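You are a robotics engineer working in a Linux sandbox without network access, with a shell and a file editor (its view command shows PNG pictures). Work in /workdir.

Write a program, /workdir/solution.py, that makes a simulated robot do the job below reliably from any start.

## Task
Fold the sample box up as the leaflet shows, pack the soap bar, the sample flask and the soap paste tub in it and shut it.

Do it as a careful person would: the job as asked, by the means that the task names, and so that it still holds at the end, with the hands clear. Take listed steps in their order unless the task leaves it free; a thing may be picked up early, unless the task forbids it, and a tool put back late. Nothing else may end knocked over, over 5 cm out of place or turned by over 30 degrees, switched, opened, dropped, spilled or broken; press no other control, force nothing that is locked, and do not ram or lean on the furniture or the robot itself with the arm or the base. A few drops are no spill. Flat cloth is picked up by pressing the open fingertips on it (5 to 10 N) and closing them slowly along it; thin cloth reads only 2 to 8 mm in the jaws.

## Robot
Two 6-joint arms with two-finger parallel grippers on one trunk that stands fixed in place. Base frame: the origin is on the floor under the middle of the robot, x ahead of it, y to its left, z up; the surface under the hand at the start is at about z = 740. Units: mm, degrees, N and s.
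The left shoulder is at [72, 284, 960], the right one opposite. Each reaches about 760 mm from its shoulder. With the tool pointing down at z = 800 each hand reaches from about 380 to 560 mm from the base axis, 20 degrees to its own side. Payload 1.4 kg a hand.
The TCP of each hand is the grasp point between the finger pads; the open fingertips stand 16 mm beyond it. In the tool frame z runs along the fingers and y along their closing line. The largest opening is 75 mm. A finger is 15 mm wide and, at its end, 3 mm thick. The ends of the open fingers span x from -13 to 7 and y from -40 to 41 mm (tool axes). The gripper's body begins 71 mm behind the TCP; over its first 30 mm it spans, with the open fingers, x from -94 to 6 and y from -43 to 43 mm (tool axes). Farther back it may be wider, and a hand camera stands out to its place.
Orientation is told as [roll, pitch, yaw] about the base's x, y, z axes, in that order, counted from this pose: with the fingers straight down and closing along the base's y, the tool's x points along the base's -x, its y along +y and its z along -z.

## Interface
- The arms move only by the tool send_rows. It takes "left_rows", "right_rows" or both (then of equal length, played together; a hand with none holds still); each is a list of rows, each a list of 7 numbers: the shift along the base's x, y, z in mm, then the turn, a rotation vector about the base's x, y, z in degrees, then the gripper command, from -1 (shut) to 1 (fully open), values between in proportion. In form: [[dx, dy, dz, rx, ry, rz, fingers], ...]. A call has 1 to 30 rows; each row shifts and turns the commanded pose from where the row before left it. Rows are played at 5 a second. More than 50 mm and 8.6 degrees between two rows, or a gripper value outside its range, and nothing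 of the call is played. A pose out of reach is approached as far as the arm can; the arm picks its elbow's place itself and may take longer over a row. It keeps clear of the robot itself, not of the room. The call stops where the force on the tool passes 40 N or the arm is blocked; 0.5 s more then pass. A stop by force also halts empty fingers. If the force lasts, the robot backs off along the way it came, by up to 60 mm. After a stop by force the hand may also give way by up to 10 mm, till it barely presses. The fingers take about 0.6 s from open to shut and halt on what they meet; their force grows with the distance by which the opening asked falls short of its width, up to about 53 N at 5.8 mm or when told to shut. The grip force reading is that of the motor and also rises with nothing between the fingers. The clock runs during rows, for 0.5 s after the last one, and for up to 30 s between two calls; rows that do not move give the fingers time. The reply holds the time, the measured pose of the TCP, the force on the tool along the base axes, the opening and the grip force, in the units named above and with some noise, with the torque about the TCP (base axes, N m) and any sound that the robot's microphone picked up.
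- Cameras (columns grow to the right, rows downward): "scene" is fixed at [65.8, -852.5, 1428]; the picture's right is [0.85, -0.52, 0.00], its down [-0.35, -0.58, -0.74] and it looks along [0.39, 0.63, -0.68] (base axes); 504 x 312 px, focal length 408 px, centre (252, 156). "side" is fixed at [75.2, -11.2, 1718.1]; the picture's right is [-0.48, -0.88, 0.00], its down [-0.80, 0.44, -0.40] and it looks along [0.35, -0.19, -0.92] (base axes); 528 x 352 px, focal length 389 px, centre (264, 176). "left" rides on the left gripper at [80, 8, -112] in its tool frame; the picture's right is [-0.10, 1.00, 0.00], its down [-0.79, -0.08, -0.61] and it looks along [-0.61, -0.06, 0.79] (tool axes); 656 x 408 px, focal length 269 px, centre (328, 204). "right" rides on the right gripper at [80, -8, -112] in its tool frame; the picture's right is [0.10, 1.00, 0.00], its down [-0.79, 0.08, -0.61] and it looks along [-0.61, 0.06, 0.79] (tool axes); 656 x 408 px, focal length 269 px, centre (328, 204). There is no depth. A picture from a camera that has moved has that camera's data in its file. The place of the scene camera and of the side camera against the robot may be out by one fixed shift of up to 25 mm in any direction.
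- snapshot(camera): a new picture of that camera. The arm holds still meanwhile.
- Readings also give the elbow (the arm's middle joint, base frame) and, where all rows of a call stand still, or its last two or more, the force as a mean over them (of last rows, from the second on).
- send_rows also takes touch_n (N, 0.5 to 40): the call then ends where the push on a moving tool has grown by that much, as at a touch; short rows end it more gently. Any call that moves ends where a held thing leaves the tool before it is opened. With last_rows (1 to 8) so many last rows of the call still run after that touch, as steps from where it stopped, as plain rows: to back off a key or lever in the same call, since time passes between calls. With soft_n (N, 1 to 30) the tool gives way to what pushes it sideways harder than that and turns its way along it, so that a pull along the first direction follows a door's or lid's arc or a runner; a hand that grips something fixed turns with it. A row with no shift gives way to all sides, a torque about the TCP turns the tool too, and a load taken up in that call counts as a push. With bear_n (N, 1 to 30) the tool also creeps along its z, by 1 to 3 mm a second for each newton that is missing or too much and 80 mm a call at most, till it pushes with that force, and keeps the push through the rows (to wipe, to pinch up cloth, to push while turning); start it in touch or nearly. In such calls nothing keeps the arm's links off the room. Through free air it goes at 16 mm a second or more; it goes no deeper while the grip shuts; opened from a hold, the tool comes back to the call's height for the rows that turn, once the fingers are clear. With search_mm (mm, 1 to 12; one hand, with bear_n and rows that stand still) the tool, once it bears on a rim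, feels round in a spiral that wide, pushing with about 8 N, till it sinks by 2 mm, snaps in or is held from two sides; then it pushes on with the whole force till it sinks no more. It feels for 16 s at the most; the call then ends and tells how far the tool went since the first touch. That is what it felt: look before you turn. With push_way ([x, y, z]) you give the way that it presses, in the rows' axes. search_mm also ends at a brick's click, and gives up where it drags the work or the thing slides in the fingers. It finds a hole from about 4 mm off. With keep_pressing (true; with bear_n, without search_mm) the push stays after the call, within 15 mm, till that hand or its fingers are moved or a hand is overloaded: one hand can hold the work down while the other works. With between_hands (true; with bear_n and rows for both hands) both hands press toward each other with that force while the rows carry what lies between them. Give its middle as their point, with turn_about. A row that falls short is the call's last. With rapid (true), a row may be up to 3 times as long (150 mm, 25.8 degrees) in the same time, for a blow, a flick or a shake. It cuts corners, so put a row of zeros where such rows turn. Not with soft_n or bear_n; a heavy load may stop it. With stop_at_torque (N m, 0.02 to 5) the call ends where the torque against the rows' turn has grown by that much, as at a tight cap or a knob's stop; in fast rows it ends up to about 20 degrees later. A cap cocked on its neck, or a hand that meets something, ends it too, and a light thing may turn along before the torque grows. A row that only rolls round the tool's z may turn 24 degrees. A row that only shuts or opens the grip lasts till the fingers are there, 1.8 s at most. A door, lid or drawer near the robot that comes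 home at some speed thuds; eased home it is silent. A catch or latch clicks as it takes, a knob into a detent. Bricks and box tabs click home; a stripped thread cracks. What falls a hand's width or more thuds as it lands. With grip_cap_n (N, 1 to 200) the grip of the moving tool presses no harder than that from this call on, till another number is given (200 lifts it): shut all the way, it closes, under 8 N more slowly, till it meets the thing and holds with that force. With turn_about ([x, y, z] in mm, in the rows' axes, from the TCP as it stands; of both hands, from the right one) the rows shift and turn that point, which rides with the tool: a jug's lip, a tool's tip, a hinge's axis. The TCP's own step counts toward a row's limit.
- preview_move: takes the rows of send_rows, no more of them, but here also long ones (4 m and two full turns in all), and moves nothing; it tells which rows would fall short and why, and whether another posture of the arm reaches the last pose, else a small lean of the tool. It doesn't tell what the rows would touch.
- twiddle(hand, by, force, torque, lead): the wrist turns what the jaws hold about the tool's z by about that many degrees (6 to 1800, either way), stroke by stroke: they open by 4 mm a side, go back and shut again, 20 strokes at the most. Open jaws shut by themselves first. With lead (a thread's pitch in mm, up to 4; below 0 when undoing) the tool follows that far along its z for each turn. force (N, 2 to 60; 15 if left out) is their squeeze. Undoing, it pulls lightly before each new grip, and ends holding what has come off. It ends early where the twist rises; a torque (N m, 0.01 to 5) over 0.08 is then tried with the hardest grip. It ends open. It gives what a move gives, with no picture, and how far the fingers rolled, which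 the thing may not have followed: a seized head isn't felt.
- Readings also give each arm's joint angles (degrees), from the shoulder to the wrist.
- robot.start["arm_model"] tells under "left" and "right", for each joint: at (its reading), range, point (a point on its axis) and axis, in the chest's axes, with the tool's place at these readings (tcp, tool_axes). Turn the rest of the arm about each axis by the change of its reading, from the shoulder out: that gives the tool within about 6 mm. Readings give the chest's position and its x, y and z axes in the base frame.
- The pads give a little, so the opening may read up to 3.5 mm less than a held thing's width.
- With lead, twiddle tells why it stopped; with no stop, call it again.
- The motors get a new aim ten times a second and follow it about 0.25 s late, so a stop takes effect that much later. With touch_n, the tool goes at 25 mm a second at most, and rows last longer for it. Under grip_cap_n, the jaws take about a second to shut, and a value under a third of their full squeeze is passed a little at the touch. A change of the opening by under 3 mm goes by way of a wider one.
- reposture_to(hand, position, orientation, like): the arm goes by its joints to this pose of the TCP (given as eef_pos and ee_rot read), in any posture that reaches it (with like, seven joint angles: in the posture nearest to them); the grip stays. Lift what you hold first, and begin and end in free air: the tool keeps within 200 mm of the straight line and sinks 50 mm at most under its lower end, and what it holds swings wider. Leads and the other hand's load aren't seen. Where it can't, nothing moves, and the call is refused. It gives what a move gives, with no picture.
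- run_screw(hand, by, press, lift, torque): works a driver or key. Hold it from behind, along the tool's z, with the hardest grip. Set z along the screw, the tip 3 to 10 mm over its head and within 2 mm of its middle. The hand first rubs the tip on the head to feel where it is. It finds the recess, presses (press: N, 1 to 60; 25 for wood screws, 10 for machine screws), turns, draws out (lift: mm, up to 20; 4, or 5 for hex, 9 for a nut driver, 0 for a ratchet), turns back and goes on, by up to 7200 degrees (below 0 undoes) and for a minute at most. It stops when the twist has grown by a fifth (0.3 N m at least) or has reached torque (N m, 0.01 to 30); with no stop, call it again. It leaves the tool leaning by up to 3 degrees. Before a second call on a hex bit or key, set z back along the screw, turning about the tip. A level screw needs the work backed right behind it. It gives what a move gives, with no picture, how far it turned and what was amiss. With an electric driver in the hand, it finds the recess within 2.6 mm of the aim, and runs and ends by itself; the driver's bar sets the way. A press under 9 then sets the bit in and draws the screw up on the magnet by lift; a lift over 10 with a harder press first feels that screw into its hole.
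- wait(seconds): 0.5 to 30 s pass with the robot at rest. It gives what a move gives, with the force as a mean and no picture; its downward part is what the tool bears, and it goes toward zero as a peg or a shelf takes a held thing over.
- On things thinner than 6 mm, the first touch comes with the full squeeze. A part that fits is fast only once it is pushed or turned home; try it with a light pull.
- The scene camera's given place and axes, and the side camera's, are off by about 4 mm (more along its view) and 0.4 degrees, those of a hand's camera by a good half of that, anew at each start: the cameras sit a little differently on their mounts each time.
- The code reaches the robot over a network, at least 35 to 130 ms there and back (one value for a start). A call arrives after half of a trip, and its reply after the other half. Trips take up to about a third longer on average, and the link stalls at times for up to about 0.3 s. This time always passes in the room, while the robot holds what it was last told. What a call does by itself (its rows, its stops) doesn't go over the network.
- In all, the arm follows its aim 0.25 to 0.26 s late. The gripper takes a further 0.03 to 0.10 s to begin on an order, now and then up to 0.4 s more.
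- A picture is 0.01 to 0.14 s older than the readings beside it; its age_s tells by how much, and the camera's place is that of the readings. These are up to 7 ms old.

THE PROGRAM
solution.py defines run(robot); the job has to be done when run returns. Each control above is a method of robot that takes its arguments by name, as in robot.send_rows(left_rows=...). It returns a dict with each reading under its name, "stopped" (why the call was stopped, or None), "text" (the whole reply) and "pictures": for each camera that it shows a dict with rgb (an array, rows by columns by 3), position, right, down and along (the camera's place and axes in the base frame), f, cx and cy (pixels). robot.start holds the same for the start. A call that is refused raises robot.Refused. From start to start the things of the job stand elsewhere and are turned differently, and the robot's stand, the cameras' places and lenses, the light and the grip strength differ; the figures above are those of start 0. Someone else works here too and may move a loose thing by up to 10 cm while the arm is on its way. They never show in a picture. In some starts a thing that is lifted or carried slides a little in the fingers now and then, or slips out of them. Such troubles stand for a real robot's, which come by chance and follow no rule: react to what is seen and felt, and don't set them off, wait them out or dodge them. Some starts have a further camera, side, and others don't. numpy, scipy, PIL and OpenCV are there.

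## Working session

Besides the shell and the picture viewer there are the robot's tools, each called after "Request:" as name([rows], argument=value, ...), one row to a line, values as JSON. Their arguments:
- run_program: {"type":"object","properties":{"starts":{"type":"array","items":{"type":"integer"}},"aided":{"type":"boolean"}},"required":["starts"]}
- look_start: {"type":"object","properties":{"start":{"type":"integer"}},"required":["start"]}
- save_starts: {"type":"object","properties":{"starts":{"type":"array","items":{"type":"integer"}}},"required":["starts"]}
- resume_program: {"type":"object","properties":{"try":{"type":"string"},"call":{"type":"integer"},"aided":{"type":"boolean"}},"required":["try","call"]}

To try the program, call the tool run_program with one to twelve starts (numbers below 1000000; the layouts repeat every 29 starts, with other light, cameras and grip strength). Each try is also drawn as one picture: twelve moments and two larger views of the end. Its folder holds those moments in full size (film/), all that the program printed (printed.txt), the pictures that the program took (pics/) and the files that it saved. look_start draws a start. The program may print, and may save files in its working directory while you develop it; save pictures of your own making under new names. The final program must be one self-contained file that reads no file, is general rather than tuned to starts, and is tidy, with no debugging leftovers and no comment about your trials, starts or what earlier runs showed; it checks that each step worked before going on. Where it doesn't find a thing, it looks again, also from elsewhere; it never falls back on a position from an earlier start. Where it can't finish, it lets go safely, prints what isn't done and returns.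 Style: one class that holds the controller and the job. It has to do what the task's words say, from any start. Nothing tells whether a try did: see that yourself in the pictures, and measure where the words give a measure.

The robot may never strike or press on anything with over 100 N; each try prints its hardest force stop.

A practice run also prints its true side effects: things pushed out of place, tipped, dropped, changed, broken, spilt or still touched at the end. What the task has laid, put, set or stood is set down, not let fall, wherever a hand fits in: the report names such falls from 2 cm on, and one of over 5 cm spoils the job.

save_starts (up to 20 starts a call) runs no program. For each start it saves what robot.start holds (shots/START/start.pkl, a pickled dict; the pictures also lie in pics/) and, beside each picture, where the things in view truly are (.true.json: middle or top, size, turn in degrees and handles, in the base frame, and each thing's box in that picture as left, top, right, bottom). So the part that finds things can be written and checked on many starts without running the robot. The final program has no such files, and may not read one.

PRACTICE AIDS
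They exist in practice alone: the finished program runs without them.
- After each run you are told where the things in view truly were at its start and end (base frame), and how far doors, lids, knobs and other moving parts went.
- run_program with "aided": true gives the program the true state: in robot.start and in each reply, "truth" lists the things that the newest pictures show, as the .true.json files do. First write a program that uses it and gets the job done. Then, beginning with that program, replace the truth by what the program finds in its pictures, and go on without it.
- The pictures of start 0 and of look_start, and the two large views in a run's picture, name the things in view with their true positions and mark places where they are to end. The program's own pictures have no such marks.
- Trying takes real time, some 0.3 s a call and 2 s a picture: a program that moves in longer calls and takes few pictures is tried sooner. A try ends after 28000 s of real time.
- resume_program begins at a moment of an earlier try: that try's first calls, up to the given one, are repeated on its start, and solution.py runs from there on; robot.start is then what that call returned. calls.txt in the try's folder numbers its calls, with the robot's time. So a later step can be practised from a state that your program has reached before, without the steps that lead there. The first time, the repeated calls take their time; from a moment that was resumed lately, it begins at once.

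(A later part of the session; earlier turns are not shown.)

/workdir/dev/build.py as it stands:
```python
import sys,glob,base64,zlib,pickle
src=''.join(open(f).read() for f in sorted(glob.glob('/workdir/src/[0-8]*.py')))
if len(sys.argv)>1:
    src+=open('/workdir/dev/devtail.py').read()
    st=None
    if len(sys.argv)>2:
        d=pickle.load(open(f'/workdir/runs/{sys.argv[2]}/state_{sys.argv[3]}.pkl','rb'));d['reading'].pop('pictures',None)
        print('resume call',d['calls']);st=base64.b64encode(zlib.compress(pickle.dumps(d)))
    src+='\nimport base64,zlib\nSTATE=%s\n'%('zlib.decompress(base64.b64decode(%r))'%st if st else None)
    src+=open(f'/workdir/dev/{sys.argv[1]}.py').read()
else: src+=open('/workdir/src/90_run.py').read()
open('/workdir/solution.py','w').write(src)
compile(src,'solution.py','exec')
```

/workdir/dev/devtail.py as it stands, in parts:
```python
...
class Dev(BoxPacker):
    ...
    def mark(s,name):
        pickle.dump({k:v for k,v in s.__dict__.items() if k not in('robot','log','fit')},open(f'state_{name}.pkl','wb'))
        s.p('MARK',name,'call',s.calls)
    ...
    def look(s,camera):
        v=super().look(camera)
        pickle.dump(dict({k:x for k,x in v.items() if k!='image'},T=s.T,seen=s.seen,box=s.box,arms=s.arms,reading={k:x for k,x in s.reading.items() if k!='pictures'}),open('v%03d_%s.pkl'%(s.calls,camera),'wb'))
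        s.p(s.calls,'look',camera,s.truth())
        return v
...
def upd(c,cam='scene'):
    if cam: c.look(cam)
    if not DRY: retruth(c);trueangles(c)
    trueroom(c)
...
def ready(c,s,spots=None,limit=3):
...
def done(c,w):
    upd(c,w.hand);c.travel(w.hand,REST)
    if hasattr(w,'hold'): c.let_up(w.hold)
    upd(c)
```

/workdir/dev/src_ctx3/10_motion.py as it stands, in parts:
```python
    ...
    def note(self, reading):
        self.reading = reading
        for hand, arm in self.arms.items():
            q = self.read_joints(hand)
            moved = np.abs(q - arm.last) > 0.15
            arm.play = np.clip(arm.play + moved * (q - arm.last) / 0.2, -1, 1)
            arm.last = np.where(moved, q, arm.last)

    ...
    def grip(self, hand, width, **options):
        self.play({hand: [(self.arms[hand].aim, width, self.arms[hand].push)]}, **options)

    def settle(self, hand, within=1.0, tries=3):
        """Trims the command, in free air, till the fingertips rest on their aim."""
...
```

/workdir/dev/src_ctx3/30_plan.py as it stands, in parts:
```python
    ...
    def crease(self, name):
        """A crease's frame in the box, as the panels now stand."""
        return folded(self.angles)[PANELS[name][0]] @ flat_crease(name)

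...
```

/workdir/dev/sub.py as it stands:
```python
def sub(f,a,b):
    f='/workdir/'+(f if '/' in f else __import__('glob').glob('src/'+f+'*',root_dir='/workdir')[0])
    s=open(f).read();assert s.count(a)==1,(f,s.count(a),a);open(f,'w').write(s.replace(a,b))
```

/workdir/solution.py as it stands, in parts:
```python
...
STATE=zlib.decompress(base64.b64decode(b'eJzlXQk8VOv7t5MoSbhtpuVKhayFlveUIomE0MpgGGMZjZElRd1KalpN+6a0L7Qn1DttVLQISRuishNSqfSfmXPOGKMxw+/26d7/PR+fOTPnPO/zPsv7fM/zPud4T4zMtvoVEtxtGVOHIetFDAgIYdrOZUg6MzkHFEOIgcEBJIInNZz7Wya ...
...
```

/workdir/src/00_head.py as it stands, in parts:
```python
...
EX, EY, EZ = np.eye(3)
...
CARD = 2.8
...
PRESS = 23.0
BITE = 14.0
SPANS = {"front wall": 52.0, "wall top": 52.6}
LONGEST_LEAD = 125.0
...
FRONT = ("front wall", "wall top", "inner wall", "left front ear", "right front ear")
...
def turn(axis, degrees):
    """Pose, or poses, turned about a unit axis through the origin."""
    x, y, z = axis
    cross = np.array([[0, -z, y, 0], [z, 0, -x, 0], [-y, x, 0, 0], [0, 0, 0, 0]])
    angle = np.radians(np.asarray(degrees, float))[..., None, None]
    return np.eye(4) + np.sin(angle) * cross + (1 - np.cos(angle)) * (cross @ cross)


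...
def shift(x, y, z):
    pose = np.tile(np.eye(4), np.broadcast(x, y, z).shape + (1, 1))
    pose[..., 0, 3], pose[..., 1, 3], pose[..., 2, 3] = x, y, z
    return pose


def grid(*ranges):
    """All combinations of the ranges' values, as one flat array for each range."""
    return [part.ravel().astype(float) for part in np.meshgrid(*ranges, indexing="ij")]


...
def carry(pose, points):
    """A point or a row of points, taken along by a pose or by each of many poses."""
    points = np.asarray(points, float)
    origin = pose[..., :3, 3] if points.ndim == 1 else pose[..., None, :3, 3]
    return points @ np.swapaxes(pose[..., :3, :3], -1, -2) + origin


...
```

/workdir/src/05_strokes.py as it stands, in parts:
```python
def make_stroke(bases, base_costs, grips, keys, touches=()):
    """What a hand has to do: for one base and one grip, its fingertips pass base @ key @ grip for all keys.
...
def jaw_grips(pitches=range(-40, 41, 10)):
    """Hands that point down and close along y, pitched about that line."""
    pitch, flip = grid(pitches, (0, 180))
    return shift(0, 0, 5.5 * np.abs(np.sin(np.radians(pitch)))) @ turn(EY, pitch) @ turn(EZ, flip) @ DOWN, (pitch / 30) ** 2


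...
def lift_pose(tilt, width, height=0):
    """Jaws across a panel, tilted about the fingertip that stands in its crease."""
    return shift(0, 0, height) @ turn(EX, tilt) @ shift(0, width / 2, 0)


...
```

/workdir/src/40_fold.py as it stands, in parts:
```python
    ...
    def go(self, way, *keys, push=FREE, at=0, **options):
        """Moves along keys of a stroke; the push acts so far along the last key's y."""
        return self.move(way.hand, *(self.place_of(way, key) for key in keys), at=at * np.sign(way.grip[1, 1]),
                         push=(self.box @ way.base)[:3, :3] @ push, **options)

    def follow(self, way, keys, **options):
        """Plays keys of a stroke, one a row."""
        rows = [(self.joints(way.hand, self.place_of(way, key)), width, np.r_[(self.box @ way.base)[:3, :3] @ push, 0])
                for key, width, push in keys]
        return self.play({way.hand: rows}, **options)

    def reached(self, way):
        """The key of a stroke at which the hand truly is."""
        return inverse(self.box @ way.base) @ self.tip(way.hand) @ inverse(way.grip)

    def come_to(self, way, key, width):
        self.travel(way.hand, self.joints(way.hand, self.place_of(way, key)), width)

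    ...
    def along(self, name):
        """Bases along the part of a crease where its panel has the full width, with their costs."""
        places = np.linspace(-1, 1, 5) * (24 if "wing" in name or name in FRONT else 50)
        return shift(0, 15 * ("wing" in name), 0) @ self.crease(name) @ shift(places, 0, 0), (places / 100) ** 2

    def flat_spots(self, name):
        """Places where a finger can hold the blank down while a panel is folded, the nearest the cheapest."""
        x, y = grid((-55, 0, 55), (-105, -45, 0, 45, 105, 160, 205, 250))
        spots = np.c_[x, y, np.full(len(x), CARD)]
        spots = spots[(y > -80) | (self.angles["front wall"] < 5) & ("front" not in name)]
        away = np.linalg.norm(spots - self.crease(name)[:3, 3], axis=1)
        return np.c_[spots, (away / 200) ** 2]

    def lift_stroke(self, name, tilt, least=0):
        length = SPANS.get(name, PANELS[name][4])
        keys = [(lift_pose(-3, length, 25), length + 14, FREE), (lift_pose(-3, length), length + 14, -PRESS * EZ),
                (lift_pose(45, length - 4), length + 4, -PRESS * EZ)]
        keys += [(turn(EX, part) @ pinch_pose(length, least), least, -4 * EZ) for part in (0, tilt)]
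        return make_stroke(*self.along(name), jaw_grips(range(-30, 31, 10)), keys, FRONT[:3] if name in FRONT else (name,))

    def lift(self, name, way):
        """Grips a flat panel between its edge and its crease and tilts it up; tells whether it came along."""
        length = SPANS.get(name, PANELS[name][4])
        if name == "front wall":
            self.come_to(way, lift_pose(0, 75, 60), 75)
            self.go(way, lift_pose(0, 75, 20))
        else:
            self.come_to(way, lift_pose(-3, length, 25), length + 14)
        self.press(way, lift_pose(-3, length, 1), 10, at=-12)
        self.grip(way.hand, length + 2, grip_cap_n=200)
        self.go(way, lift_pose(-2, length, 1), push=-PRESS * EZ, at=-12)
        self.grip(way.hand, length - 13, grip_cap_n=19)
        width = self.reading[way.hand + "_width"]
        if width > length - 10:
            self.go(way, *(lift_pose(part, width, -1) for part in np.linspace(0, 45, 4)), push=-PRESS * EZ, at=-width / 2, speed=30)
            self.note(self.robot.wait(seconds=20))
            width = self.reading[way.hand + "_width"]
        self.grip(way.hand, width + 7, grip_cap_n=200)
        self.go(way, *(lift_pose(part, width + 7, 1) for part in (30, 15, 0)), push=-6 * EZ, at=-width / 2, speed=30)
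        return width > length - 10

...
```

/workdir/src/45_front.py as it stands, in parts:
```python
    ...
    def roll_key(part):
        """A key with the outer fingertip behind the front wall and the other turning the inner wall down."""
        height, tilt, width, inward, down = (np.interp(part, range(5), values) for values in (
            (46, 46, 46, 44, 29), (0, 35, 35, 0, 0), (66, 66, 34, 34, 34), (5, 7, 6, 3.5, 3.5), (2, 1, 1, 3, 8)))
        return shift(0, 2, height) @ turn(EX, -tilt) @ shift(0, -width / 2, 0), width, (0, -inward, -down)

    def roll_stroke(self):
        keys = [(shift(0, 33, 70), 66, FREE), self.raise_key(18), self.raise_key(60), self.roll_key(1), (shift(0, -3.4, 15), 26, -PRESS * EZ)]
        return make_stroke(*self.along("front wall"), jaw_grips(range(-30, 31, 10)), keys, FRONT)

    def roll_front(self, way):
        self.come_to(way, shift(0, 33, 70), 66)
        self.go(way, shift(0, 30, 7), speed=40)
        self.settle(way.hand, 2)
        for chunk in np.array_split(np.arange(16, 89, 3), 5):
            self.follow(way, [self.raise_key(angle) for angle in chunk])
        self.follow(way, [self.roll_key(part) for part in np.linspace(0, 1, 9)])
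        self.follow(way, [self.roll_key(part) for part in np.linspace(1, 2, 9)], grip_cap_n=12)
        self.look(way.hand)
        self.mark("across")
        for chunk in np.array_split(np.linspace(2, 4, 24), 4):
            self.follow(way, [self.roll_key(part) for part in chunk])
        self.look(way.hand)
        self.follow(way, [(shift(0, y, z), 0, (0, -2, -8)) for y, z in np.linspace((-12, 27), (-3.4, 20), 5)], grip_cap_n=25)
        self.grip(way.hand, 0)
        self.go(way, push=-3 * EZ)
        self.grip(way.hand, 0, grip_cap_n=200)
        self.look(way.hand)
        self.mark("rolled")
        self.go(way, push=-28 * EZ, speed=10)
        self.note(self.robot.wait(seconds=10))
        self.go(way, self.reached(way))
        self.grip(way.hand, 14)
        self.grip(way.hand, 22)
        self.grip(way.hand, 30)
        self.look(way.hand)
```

```bash
cd /workdir; dev/l ears | sed -n 2,14p; dev/l "" 061 | sed -n 4,14p;  dev/l "" 061 | grep -E "^(6[5-9]|7[0-2]) "
```

```text
 way right cost 1.76 base [-0. -130.6 1.9] z [0.3 -0. -0.9] x [-0.9 -0. -0.3]
198 540.5 R aim[0 -157 28] e[-1.7 3.5 -1.9] F[-6 0 1] w66.3 g0 
199 541.9 R aim[0 -157 10] e[-0.1 4.2 2.6] F[1 0 2] w66.3 g0 
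200 542.9 R aim[0 -157 10] e[-2.3 1.3 -2.1] F[-5 0 2] w66.3 g0 
201 544.9 R aim[0 -157 4] e[-2.5 0.7 -0.7] F[-2 1 6] w66.2 g0 fw=0
202 546.0 R aim[0 -157 4] e[-3.4 0.9 -1.9] F[0 2 14] w66.1 g0 
203 547.1 R aim[0 -157 4] e[-3. -0.5 -2.1] F[-1 0 13] w55.5 g3 box(387 115 742 y33 t0) fw=-0 wt=1
204 548.5 R aim[0 -157 4] e[-6.2 0.6 -5.5] F[-2 -1 25] w55.5 g2 box(387 115 741 y33 t0)
205 554.1 R aim[0 -157 4] e[-6.5 0.2 -5.9] F[-2 -2 25] w54.4 g16 
206 557.8 R aim[0 -148 22] e[-3.4 -1.5 -5.5] F[-1 -2 23] w42.5 g12 box(387 116 742 y33 t0) iw=48 wt=3
208 579.2 R aim[0 -148 22] e[-3.4 -2.4 -4.3] F[0 -2 22] w47.8 g0 box(387 116 741 y33 t0) fw=0 iw=26 wt=-1
209 582.4 R aim[0 -155 5] e[-3.1 -8.5 0.3] F[4 0 3] w49.3 g0 box(387 116 742 y33 t0) iw=24
210 588.0 R aim[0 -155 5] e[-3.6 -7.3 6.9] F[1 0 7] w26.4 g14 box(387 115 741 y33 t0) fw=-0 iw=34 wt=0
36 94.7 L aim[-116 0 26] e[-0.7 2.4 -1.4] F[0 0 1] w63.1 g0 
37 96.2 L aim[-116 0 8] e[-0.6 0.3 1.1] F[0 -1 2] w63.1 g0 
38 98.2 L aim[-116 0 2] e[-1.6 2.9 -0.2] F[1 3 6] w62.9 g0 
39 99.2 L aim[-116 0 2] e[-2.7 3.2 -1.5] F[0 2 12] w62.9 g0 
40 100.2 L aim[-116 0 2] e[-3.2 3.3 -1.9] F[0 0 14] w51.4 g2 box(422 91 741 y33 t0)
41 101.6 L aim[-116 0 2] e[-4.3 3.5 -4.7] F[-2 1 22] w50.9 g1 
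42 107.2 L aim[-116 0 2] e[-4.1 3.6 -4.7] F[-3 -1 24] w50.3 g15 
43 110.6 L aim[-109 0 19] e[-0.4 3.9 -4.7] F[-3 3 23] w44.8 g17 Ls=47
45 132.2 L aim[-109 0 19] e[-1.8 3.2 -2.6] F[-2 -1 22] w50.1 g0 Ls=24 box(422 91 741 y34 t0)
46 135.5 L aim[-117 0 3] e[-5.4 3.9 0.2] F[1 -3 4] w51.7 g0 Ls=21
=lift True
65 193.7 L aim[116 25 7] e[-1. -0.9 1.2] F[-4 6 1] w63.5 g0 
66 195.7 L aim[116 25 1] e[1.7 -4.4 -0.6] F[-4 4 7] w63.4 g0 Ls=84
67 196.7 L aim[116 25 1] e[2. -5. -2.3] F[1 -4 14] w63.4 g0 box(423 92 741 y34 t0) bw=0
68 197.7 L aim[116 25 1] e[1.7 -4.6 -2.3] F[-3 1 12] w52.6 g8 box(425 93 741 y34 t0)
69 199.1 L aim[116 25 2] e[0.3 -5.4 -5.1] F[2 -3 18] w52.6 g8 Rs=2
70 204.7 L aim[116 25 2] e[0.3 -5.4 -5.2] F[3 -1 18] w51.8 g16 
71 208.5 L aim[110 25 19] e[-3.7 -5.5 -8.9] F[2 0 22] w45.1 g16 Rs=48
```

```bash
cd /workdir; python3 - <<'EOF'
exec(open('dev/sub.py').read())
sub('45','(0, 35, 35, 0, 0)','(0, 40, 40, 0, 0)')
sub('45','(2, 1, 1, 3, 8)','(2, 1, 1, 8, 18)')
sub('45','(0, -2, -8)) for y, z','(0, -2, -18)) for y, z')
sub('45','self.go(way, push=-28 * EZ, speed=10)','self.note(self.robot.wait(seconds=10))\n        self.go(way, self.reached(way), push=-25 * EZ, speed=10)')
EOF
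cat > dev/h3.py <<'EOF'
def run(robot):
    c=Dev(robot,STATE);upd(c)
    if c.angles['front wall']<10:
        if c.angles['inner wall']>50: SPANS['front wall']=58.
        n='front wall';w=ready(c,c.lift_stroke(n,0,14),None,3);c.lift(n,w);c.go(w,lift_pose(0,62,70),width=75);done(c,w);c.mark('raised')
    c.w=ready(c,c.roll_stroke(),c.flat_spots('front wall'),5);c.roll_front(c.w)
    c.mark('front')
EOF
python3 dev/build.py h3 063_start18 hooked; python3 dev/dry.py 18; grep -E "^=|way|!!" tmp/dry/log.txt
```

```text
resume call 219
dry ok 1s
  way left cost 0.90 base [-12.  -81.5   1.4] z [ 0.  0. -1.] x [-1.  0.  0.]
  way right cost 1.37 base [-12.  -81.5   1.4] z [ 0.2  0.  -1. ] x [-1.   0.  -0.2]
  way left cost 1.20 base [ 55.  105.    2.8] z [ 0.2 -0.3 -0.9] x [-1.  -0.  -0.2]
```

Request:
resume_program(try="063_start18", call=219, aided=true)

```text
start 18: the program ran to its end; ended at 723 s after 53 calls; force stops 0; side effects: sample box front is still touched; sample box back is still touched; picture: runs/064_start18/film.png
truly, at the start (base frame, mm): sample box middle [424.0, 93.0, 741.0], turned 34.0 degrees; soap bar middle [553.0, -139.0, 751.0], turned -49.0 degrees; sample box inside top [423.0, 94.0, 743.0], turned 34.0 degrees; sample flask middle [683.0, -185.0, 750.0], turned 19.0 degrees; soap paste tub middle [652.0, -53.0, 750.0], turned 60.0 degrees; sample box left back ear middle [269.0, 117.0, 741.0], turned to 0.0 degrees (shut 90.0, open 0.0); sample box back wall middle [365.0, 181.0, 741.0], turned to -0.0 degrees (shut 90.0, open 0.0); sample box left side middle [328.0, 29.0, 741.0], turned to 0.0 degrees (shut 90.0, open 0.0); sample box left lid wing middle [220.0, 209.0, 741.0], turned to 0.0 degrees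 (shut 90.0, open 0.0); sample box left front ear middle [388.0, -61.0, 741.0], turned to -0.0 degrees (shut 90.0, open 0.0); sample box lid middle [309.0, 265.0, 741.0], turned to 0.0 degrees (shut 90.0, open 0.0); sample box front wall middle [483.0, 5.0, 741.0], turned to -0.0 degrees (shut 90.0, open 0.0); sample box right back ear middle [462.0, 245.0, 741.0], turned to 0.0 degrees (shut 90.0, open 0.0); sample box right side middle [521.0, 157.0, 741.0], turned to 0.0 degrees (shut 90.0, open 0.0); sample box wall top middle [499.0, -19.0, 741.0], turned to -0.0 degrees (shut 90.0, open 0.0); sample box right lid wing middle [396.0, 327.0, 741.0], turned to 0.0 degrees (shut 90.0, open 0.0)
truly, at the end (base frame, mm): sample box middle [370.0, 140.0, 741.0], turned 32.0 degrees; soap bar middle [553.0, -139.0, 751.0], turned -49.0 degrees; sample box inside top [369.0, 141.0, 743.0], turned 32.0 degrees; sample flask middle [683.0, -185.0, 750.0], turned 19.0 degrees; soap paste tub middle [652.0, -53.0, 750.0], turned 60.0 degrees; sample box right back ear middle [385.0, 243.0, 769.0], turned to 88.0 degrees (shut 90.0, open 0.0); sample box front wall middle [426.0, 50.0, 742.0], turned to 0.1 degrees (shut 90.0, open 0.0); sample box left front ear middle [359.0, 32.0, 769.0], turned to 74.8 degrees (shut 90.0, open 0.0); sample box back wall middle [314.0, 230.0, 741.0], turned to 0.0 degrees (shut 90.0, open 0.0); sample box wall top middle [441.0, 26.0, 742.0], turned to -0.8 degrees (shut 90.0, open 0.0); sample box inner wall middle [450.0, 11.0, 761.0], turned to 53.7 degrees (shut 90.0, open 0.0); sample box right front ear middle [469.0, 105.0, 769.0], turned to 82.1 degrees (shut 90.0, open 0.0); sample box left side middle [290.0, 90.0, 766.0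], turned to 84.5 degrees (shut 90.0, open 0.0); sample box lid middle [260.0, 316.0, 742.0], turned to 0.1 degrees (shut 90.0, open 0.0); sample box right lid wing middle [349.0, 375.0, 742.0], turned to 0.4 degrees (shut 90.0, open 0.0); sample box right side middle [450.0, 190.0, 766.0], turned to 83.5 degrees (shut 90.0, open 0.0)
truly, parts that move: sample box left back ear turns from 90 (shut) to 0 (open) degrees: 0 at the start, -1.1 to 149.6 on the way, 88.5 at the end; sample box back wall turns from 90 (shut) to 0 (open) degrees: -0 at the start, -2 to 0.7 on the way, 0 at the end; sample box left side turns from 90 (shut) to 0 (open) degrees: 0 at the start, 0 to 87.7 on the way, 84.5 at the end; sample box left lid wing turns from 90 (shut) to 0 (open) degrees: 0 at the start, 0 to 0.6 on the way, 0.4 at the end; sample box left front ear turns from 90 (shut) to 0 (open) degrees: -0 at the start, -1.1 to 150.1 on the way, 74.8 at the end; sample box lid turns from 90 (shut) to 0 (open) degrees: 0 at the start, -0.1 to 0.1 on the way, 0.1 at the end; sample box front wall turns from 90 (shut) to 0 (open) degrees: -0 at the start, -0.4 to 2.3 on the way, 0.1 at the end; sample box right back ear turns from 90 (shut) to 0 (open) degrees: 0 at the start, -1.4 to 149 on the way, 88 at the end
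```

```bash
cd /workdir; dev/k
```

```text
222 625.4 L aim[-12 -119 21] e[-3.6 -11.5 12.6] F[-1 0 3] w74.9 g0 box(383 123 742 y32 t0) iw=49
223 626.5 L aim[-12 -110 7] e[-2.3 -2.2 3.3] F[-3 6 2] w74.9 g0 box(376 135 742 y32 t0) iw=55
224 627.5 L aim[-12 -110 7] e[-1.6 0.7 1.4] F[-3 6 1] w74.9 g0 box(375 135 742 y32 t0) iw=57
227 631.8 L aim[-12 -110 1] e[2.9 -2.8 -2.3] F[-1 1 13] w60.4 g3 box(377 133 742 y32 t0) iw=64
228 633.2 L aim[-12 -110 1] e[2.6 -1.9 -4.7] F[1 -5 18] w59.6 g0 iw=66
229 634.8 L aim[-12 -110 1] e[2.3 4.3 -5.4] F[-2 1 17] w45.3 g2 iw=80 wt=3
230 stop left hand out of reach, approached as far as the arm can: row 1 (row 1: the arm can't take that pose from this posture; short by 0.0 mm and 4.0 degree w52.4 g0 w
233 642.3 L aim[-12 -108 2] e[-2. -1.1 -2.4] F[-1 4 6] w52.4 g1 Rfe=82 box(372 136 741 y32 t0) iw=72
234 644.2 L aim[-12 -113 71] e[1.1 1.4 -1.9] F[1 0 -3] w75.2 g0 box(370 140 742 y32 t0) iw=67
236 648.4 L aim[49 203 309] e[-1. 2.6 0.4] F[1 -2 2] w75.2 g0
MARK raised call 237
243 663.6 R aim[-12 -112 9] e[1.6 3.4 5.8] F[1 0 4] w66.3 g0 box(370 140 742 y32 t0) iw=54
244 664.7 R aim[-12 -112 9] e[2.4 3.1 1.8] F[0 1 4] w65.6 g0 iw=47
247 668.3 R aim[-12 -100 16] e[-1.6 21.4 -2.1] F[-2 -1 -2] w66.4 g0 iw=54
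MARK across call 254
257 685.9 R aim[-12 -67 39] e[-21.5 17.1 -35.8] F[4 0 5] w33.4 g0 Lfe=82 box(370 140 741 y32 t0)
262 691.6 R aim[-12 -78 22] e[-14.1 -2.8 -18.6] F[-1 0 -2] w0.1 g43 Lfe=75
MARK rolled call 264
MARK front call 272
```

```bash
cd /workdir; cp src/45_front.py dev/front_tilt.txt; cat > src/45_front.py <<'EOF'
    @staticmethod
    def raise_key(angle, short=0):
        """A key with the shut fingers under the inner wall, pushing the front wall up to an angle."""
        edge = carry(turn(EX, angle) @ shift(0, 49.1, 0) @ turn(EX, 32), (0, 52.6, -4.5))
        tip = edge - carry(turn(EX, max(72, angle + 32)), 18 * EY) + short * EY
        tip[2] = max(tip[2], 3)
        push = carry(turn(EX, max(55, angle + 15)), np.interp(angle, (-1, 12, 40), (0, 4.5, 3.6)) * EZ)
        return shift(*tip) @ turn(EX, -35), 0, push

    @staticmethod
    def roll_key(angle):
        """A key with the inner fingertip rolling the inner wall over while the other backs the front wall."""
        tilt, width, inward, down = (np.interp(angle, (32, 50, 70, 95, 130), values) for values in (
            (35, 35, 35, 8, 0), (0, 24, 42, 36, 32), (3.5, 2.5, 2, 3, 3), (1, 8, 8, 14, 18)))
        tip = carry(shift(0, 0, 49.1) @ turn(EX, angle), (0, 1.4, 35)) + 2 * EY
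        return shift(*tip) @ turn(EX, -tilt) @ shift(0, width / 2, 0), width, (0, -inward, -down)

    def roll_stroke(self):
        keys = [self.raise_key(-1, 18), self.raise_key(15), self.raise_key(60), self.roll_key(50), self.roll_key(95),
                (shift(0, -3.4, 15), 26, -PRESS * EZ)]
        return make_stroke(*self.along("front wall"), jaw_grips(range(-20, 21, 10)), keys, FRONT)

    def roll_front(self, way):
        start = self.raise_key(-1, 18)[0]
        self.come_to(way, shift(0, 10, 35) @ start, 0)
        self.go(way, start, speed=40)
        self.settle(way.hand, 2)
        self.go(way, self.raise_key(-1)[0], speed=25)
        for chunk in np.array_split(np.arange(0, 90, 2), 6):
            self.follow(way, [self.raise_key(angle) for angle in chunk])
        self.mark("up")
        for chunk in np.array_split(np.arange(32, 131, 3), 8):
            self.follow(way, [self.roll_key(angle) for angle in chunk])
        self.look(way.hand)
        self.mark("over")
        self.follow(way, [(shift(0, y, z), 0, (0, -2, -15)) for y, z in np.linspace((-12, 26), (-3.4, 20), 5)], grip_cap_n=30)
        self.grip(way.hand, 0)
        self.grip(way.hand, 0, grip_cap_n=200)
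        self.note(self.robot.wait(seconds=5))
        self.look(way.hand)
        self.mark("rolled")
        self.go(way, self.reached(way))
        self.grip(way.hand, 14)
        self.grip(way.hand, 22)
        self.grip(way.hand, 30)
        self.look(way.hand)

EOF
python3 - <<'EOF'
exec(open('dev/sub.py').read())
sub('00','SPANS = {"front wall": 52.0, "wall top": 52.6}','SPANS = {"wall top": 60.0}')
sub('40','''        if name == "front wall":
            self.come_to(way, lift_pose(0, 75, 60), 75)
            self.go(way, lift_pose(0, 75, 20))
        else:
            self.come_to(way, lift_pose(-3, length, 25), length + 14)
''','''        self.come_to(way, lift_pose(-3, length, 25), length + 14)
''')
sub('40','push=-PRESS * EZ, at=-width / 2, speed=30)','push=-PRESS * EZ, at=-width / 2, speed=30,\n                    grip_cap_n=12 if name in SPANS else 19)')
sub('40','''self.crease(name) @ shift(places, 0, 0), (places''','''self.crease(name) @ shift(places, -7.4 * (name in SPANS), 0), (places''')
sub('40','''        x, y = grid((-55, 0, 55), (-105, -45, 0, 45, 105, 160, 205, 250))
        spots = np.c_[x, y, np.full(len(x), CARD)]
        spots = spots[(y > -80) | (self.angles["front wall"] < 5) & ("front" not in name)]
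''','''        x, y = grid((-50, -25, 0, 25, 50), (20, 40))
        spots = np.c_[x, y, np.full(len(x), CARD)]
''')
EOF
cat > dev/h3.py <<'EOF'
def run(robot):
    c=Dev(robot,STATE);upd(c)
    if c.angles['wall top']<10:
        n='wall top';w=ready(c,c.lift_stroke(n,0,40),None,2);c.lift(n,w);c.go(w,lift_pose(0,66,40),width=70);done(c,w);c.mark('raised')
    c.w=ready(c,c.roll_stroke(),c.flat_spots('front wall'),5);c.roll_front(c.w)
    c.mark('front')
EOF
python3 dev/build.py h3 063_start18 ears; python3 dev/dry.py 18; grep -E "^=|way|!!" tmp/dry/log.txt
```

```text
resume call 197
dry ok 1s
  way right cost 1.76 base [  -0.  -123.2    1.8] z [ 0.3 -0.  -0.9] x [-0.9 -0.  -0.3]
  way right cost 2.41 base [-12.  -81.5   1.4] z [ 0.2  0.  -1. ] x [-1.   0.  -0.2]
  way left cost 0.99 base [ 0.  40.   2.8] z [ 0.2 -0.3 -0.9] x [-1.  -0.  -0.2]
```

```bash
cd /workdir; ls; ls dev src; wc -l src/*
```

```text
dev
pics
runs
shots
solution.py
src
start0
tmp
dev:
a1.py
a2.py
a3.py
a4.py
a5.py
a6.py
a7.py
a8.py
a9.py
blk.py
build.py
devtail.py
dry.py
e1.py
e10.py
e11.py
e2.py
e3.py
e4.py
e5.py
e6.py
e7.py
e8.py
e9.py
f0.py
f1.py
f2.py
f3.py
f4.py
f5.py
f6.py
f7.py
fing.py
fing2.py
fit0.py
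fr.py
front_across.txt
front_face.txt
front_tilt.txt
g1.py
g2.py
g3.py
geo0.py
h1.py
h2.py
h3.py
h4.py
h5.py
k
kin.py
kin0.py
l
lay.py
lib.py
lib0.py
mont.py
mv.py
old_stick.txt
s1.py
s2.py
s3.py
s4.py
s5.py
src_ctx3
sub.py
tables.pkl
true.pkl
v.py
z.py

src:
00_head.py
03_vision.py
05_strokes.py
08_class.py
10_motion.py
20_calib.py
30_plan.py
40_fold.py
45_front.py
  269 src/00_head.py
   68 src/03_vision.py
   63 src/05_strokes.py
    3 src/08_class.py
  152 src/10_motion.py
  187 src/20_calib.py
  117 src/30_plan.py
  142 src/40_fold.py
   47 src/45_front.py
 1048 total
```

```bash
cd /workdir; cat src/45_front.py; cat dev/h3.py
```

```text
    @staticmethod
    def raise_key(angle, short=0):
        """A key with the shut fingers under the inner wall, pushing the front wall up to an angle."""
        edge = carry(turn(EX, angle) @ shift(0, 49.1, 0) @ turn(EX, 32), (0, 52.6, -4.5))
        tip = edge - carry(turn(EX, max(72, angle + 32)), 18 * EY) + short * EY
        tip[2] = max(tip[2], 3)
        push = carry(turn(EX, max(55, angle + 15)), np.interp(angle, (-1, 12, 40), (0, 4.5, 3.6)) * EZ)
        return shift(*tip) @ turn(EX, -35), 0, push

    @staticmethod
    def roll_key(angle):
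        """A key with the inner fingertip rolling the inner wall over while the other backs the front wall."""
        tilt, width, inward, down = (np.interp(angle, (32, 50, 70, 95, 130), values) for values in (
            (35, 35, 35, 8, 0), (0, 24, 42, 36, 32), (3.5, 2.5, 2, 3, 3), (1, 8, 8, 14, 18)))
        tip = carry(shift(0, 0, 49.1) @ turn(EX, angle), (0, 1.4, 35)) + 2 * EY
        return shift(*tip) @ turn(EX, -tilt) @ shift(0, width / 2, 0), width, (0, -inward, -down)

    def roll_stroke(self):
        keys = [self.raise_key(-1, 18), self.raise_key(15), self.raise_key(60), self.roll_key(50), self.roll_key(95),
                (shift(0, -3.4, 15), 26, -PRESS * EZ)]
        return make_stroke(*self.along("front wall"), jaw_grips(range(-20, 21, 10)), keys, FRONT)

    def roll_front(self, way):
        start = self.raise_key(-1, 18)[0]
        self.come_to(way, shift(0, 10, 35) @ start, 0)
        self.go(way, start, speed=40)
        self.settle(way.hand, 2)
        self.go(way, self.raise_key(-1)[0], speed=25)
        for chunk in np.array_split(np.arange(0, 90, 2), 6):
            self.follow(way, [self.raise_key(angle) for angle in chunk])
        self.mark("up")
        for chunk in np.array_split(np.arange(32, 131, 3), 8):
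            self.follow(way, [self.roll_key(angle) for angle in chunk])
        self.look(way.hand)
        self.mark("over")
        self.follow(way, [(shift(0, y, z), 0, (0, -2, -15)) for y, z in np.linspace((-12, 26), (-3.4, 20), 5)], grip_cap_n=30)
        self.grip(way.hand, 0)
        self.grip(way.hand, 0, grip_cap_n=200)
        self.note(self.robot.wait(seconds=5))
        self.look(way.hand)
        self.mark("rolled")
        self.go(way, self.reached(way))
        self.grip(way.hand, 14)
        self.grip(way.hand, 22)
        self.grip(way.hand, 30)
        self.look(way.hand)

def run(robot):
    c=Dev(robot,STATE);upd(c)
    if c.angles['wall top']<10:
        n='wall top';w=ready(c,c.lift_stroke(n,0,40),None,2);c.lift(n,w);c.go(w,lift_pose(0,66,40),width=70);done(c,w);c.mark('raised')
    c.w=ready(c,c.roll_stroke(),c.flat_spots('front wall'),5);c.roll_front(c.w)
    c.mark('front')
```

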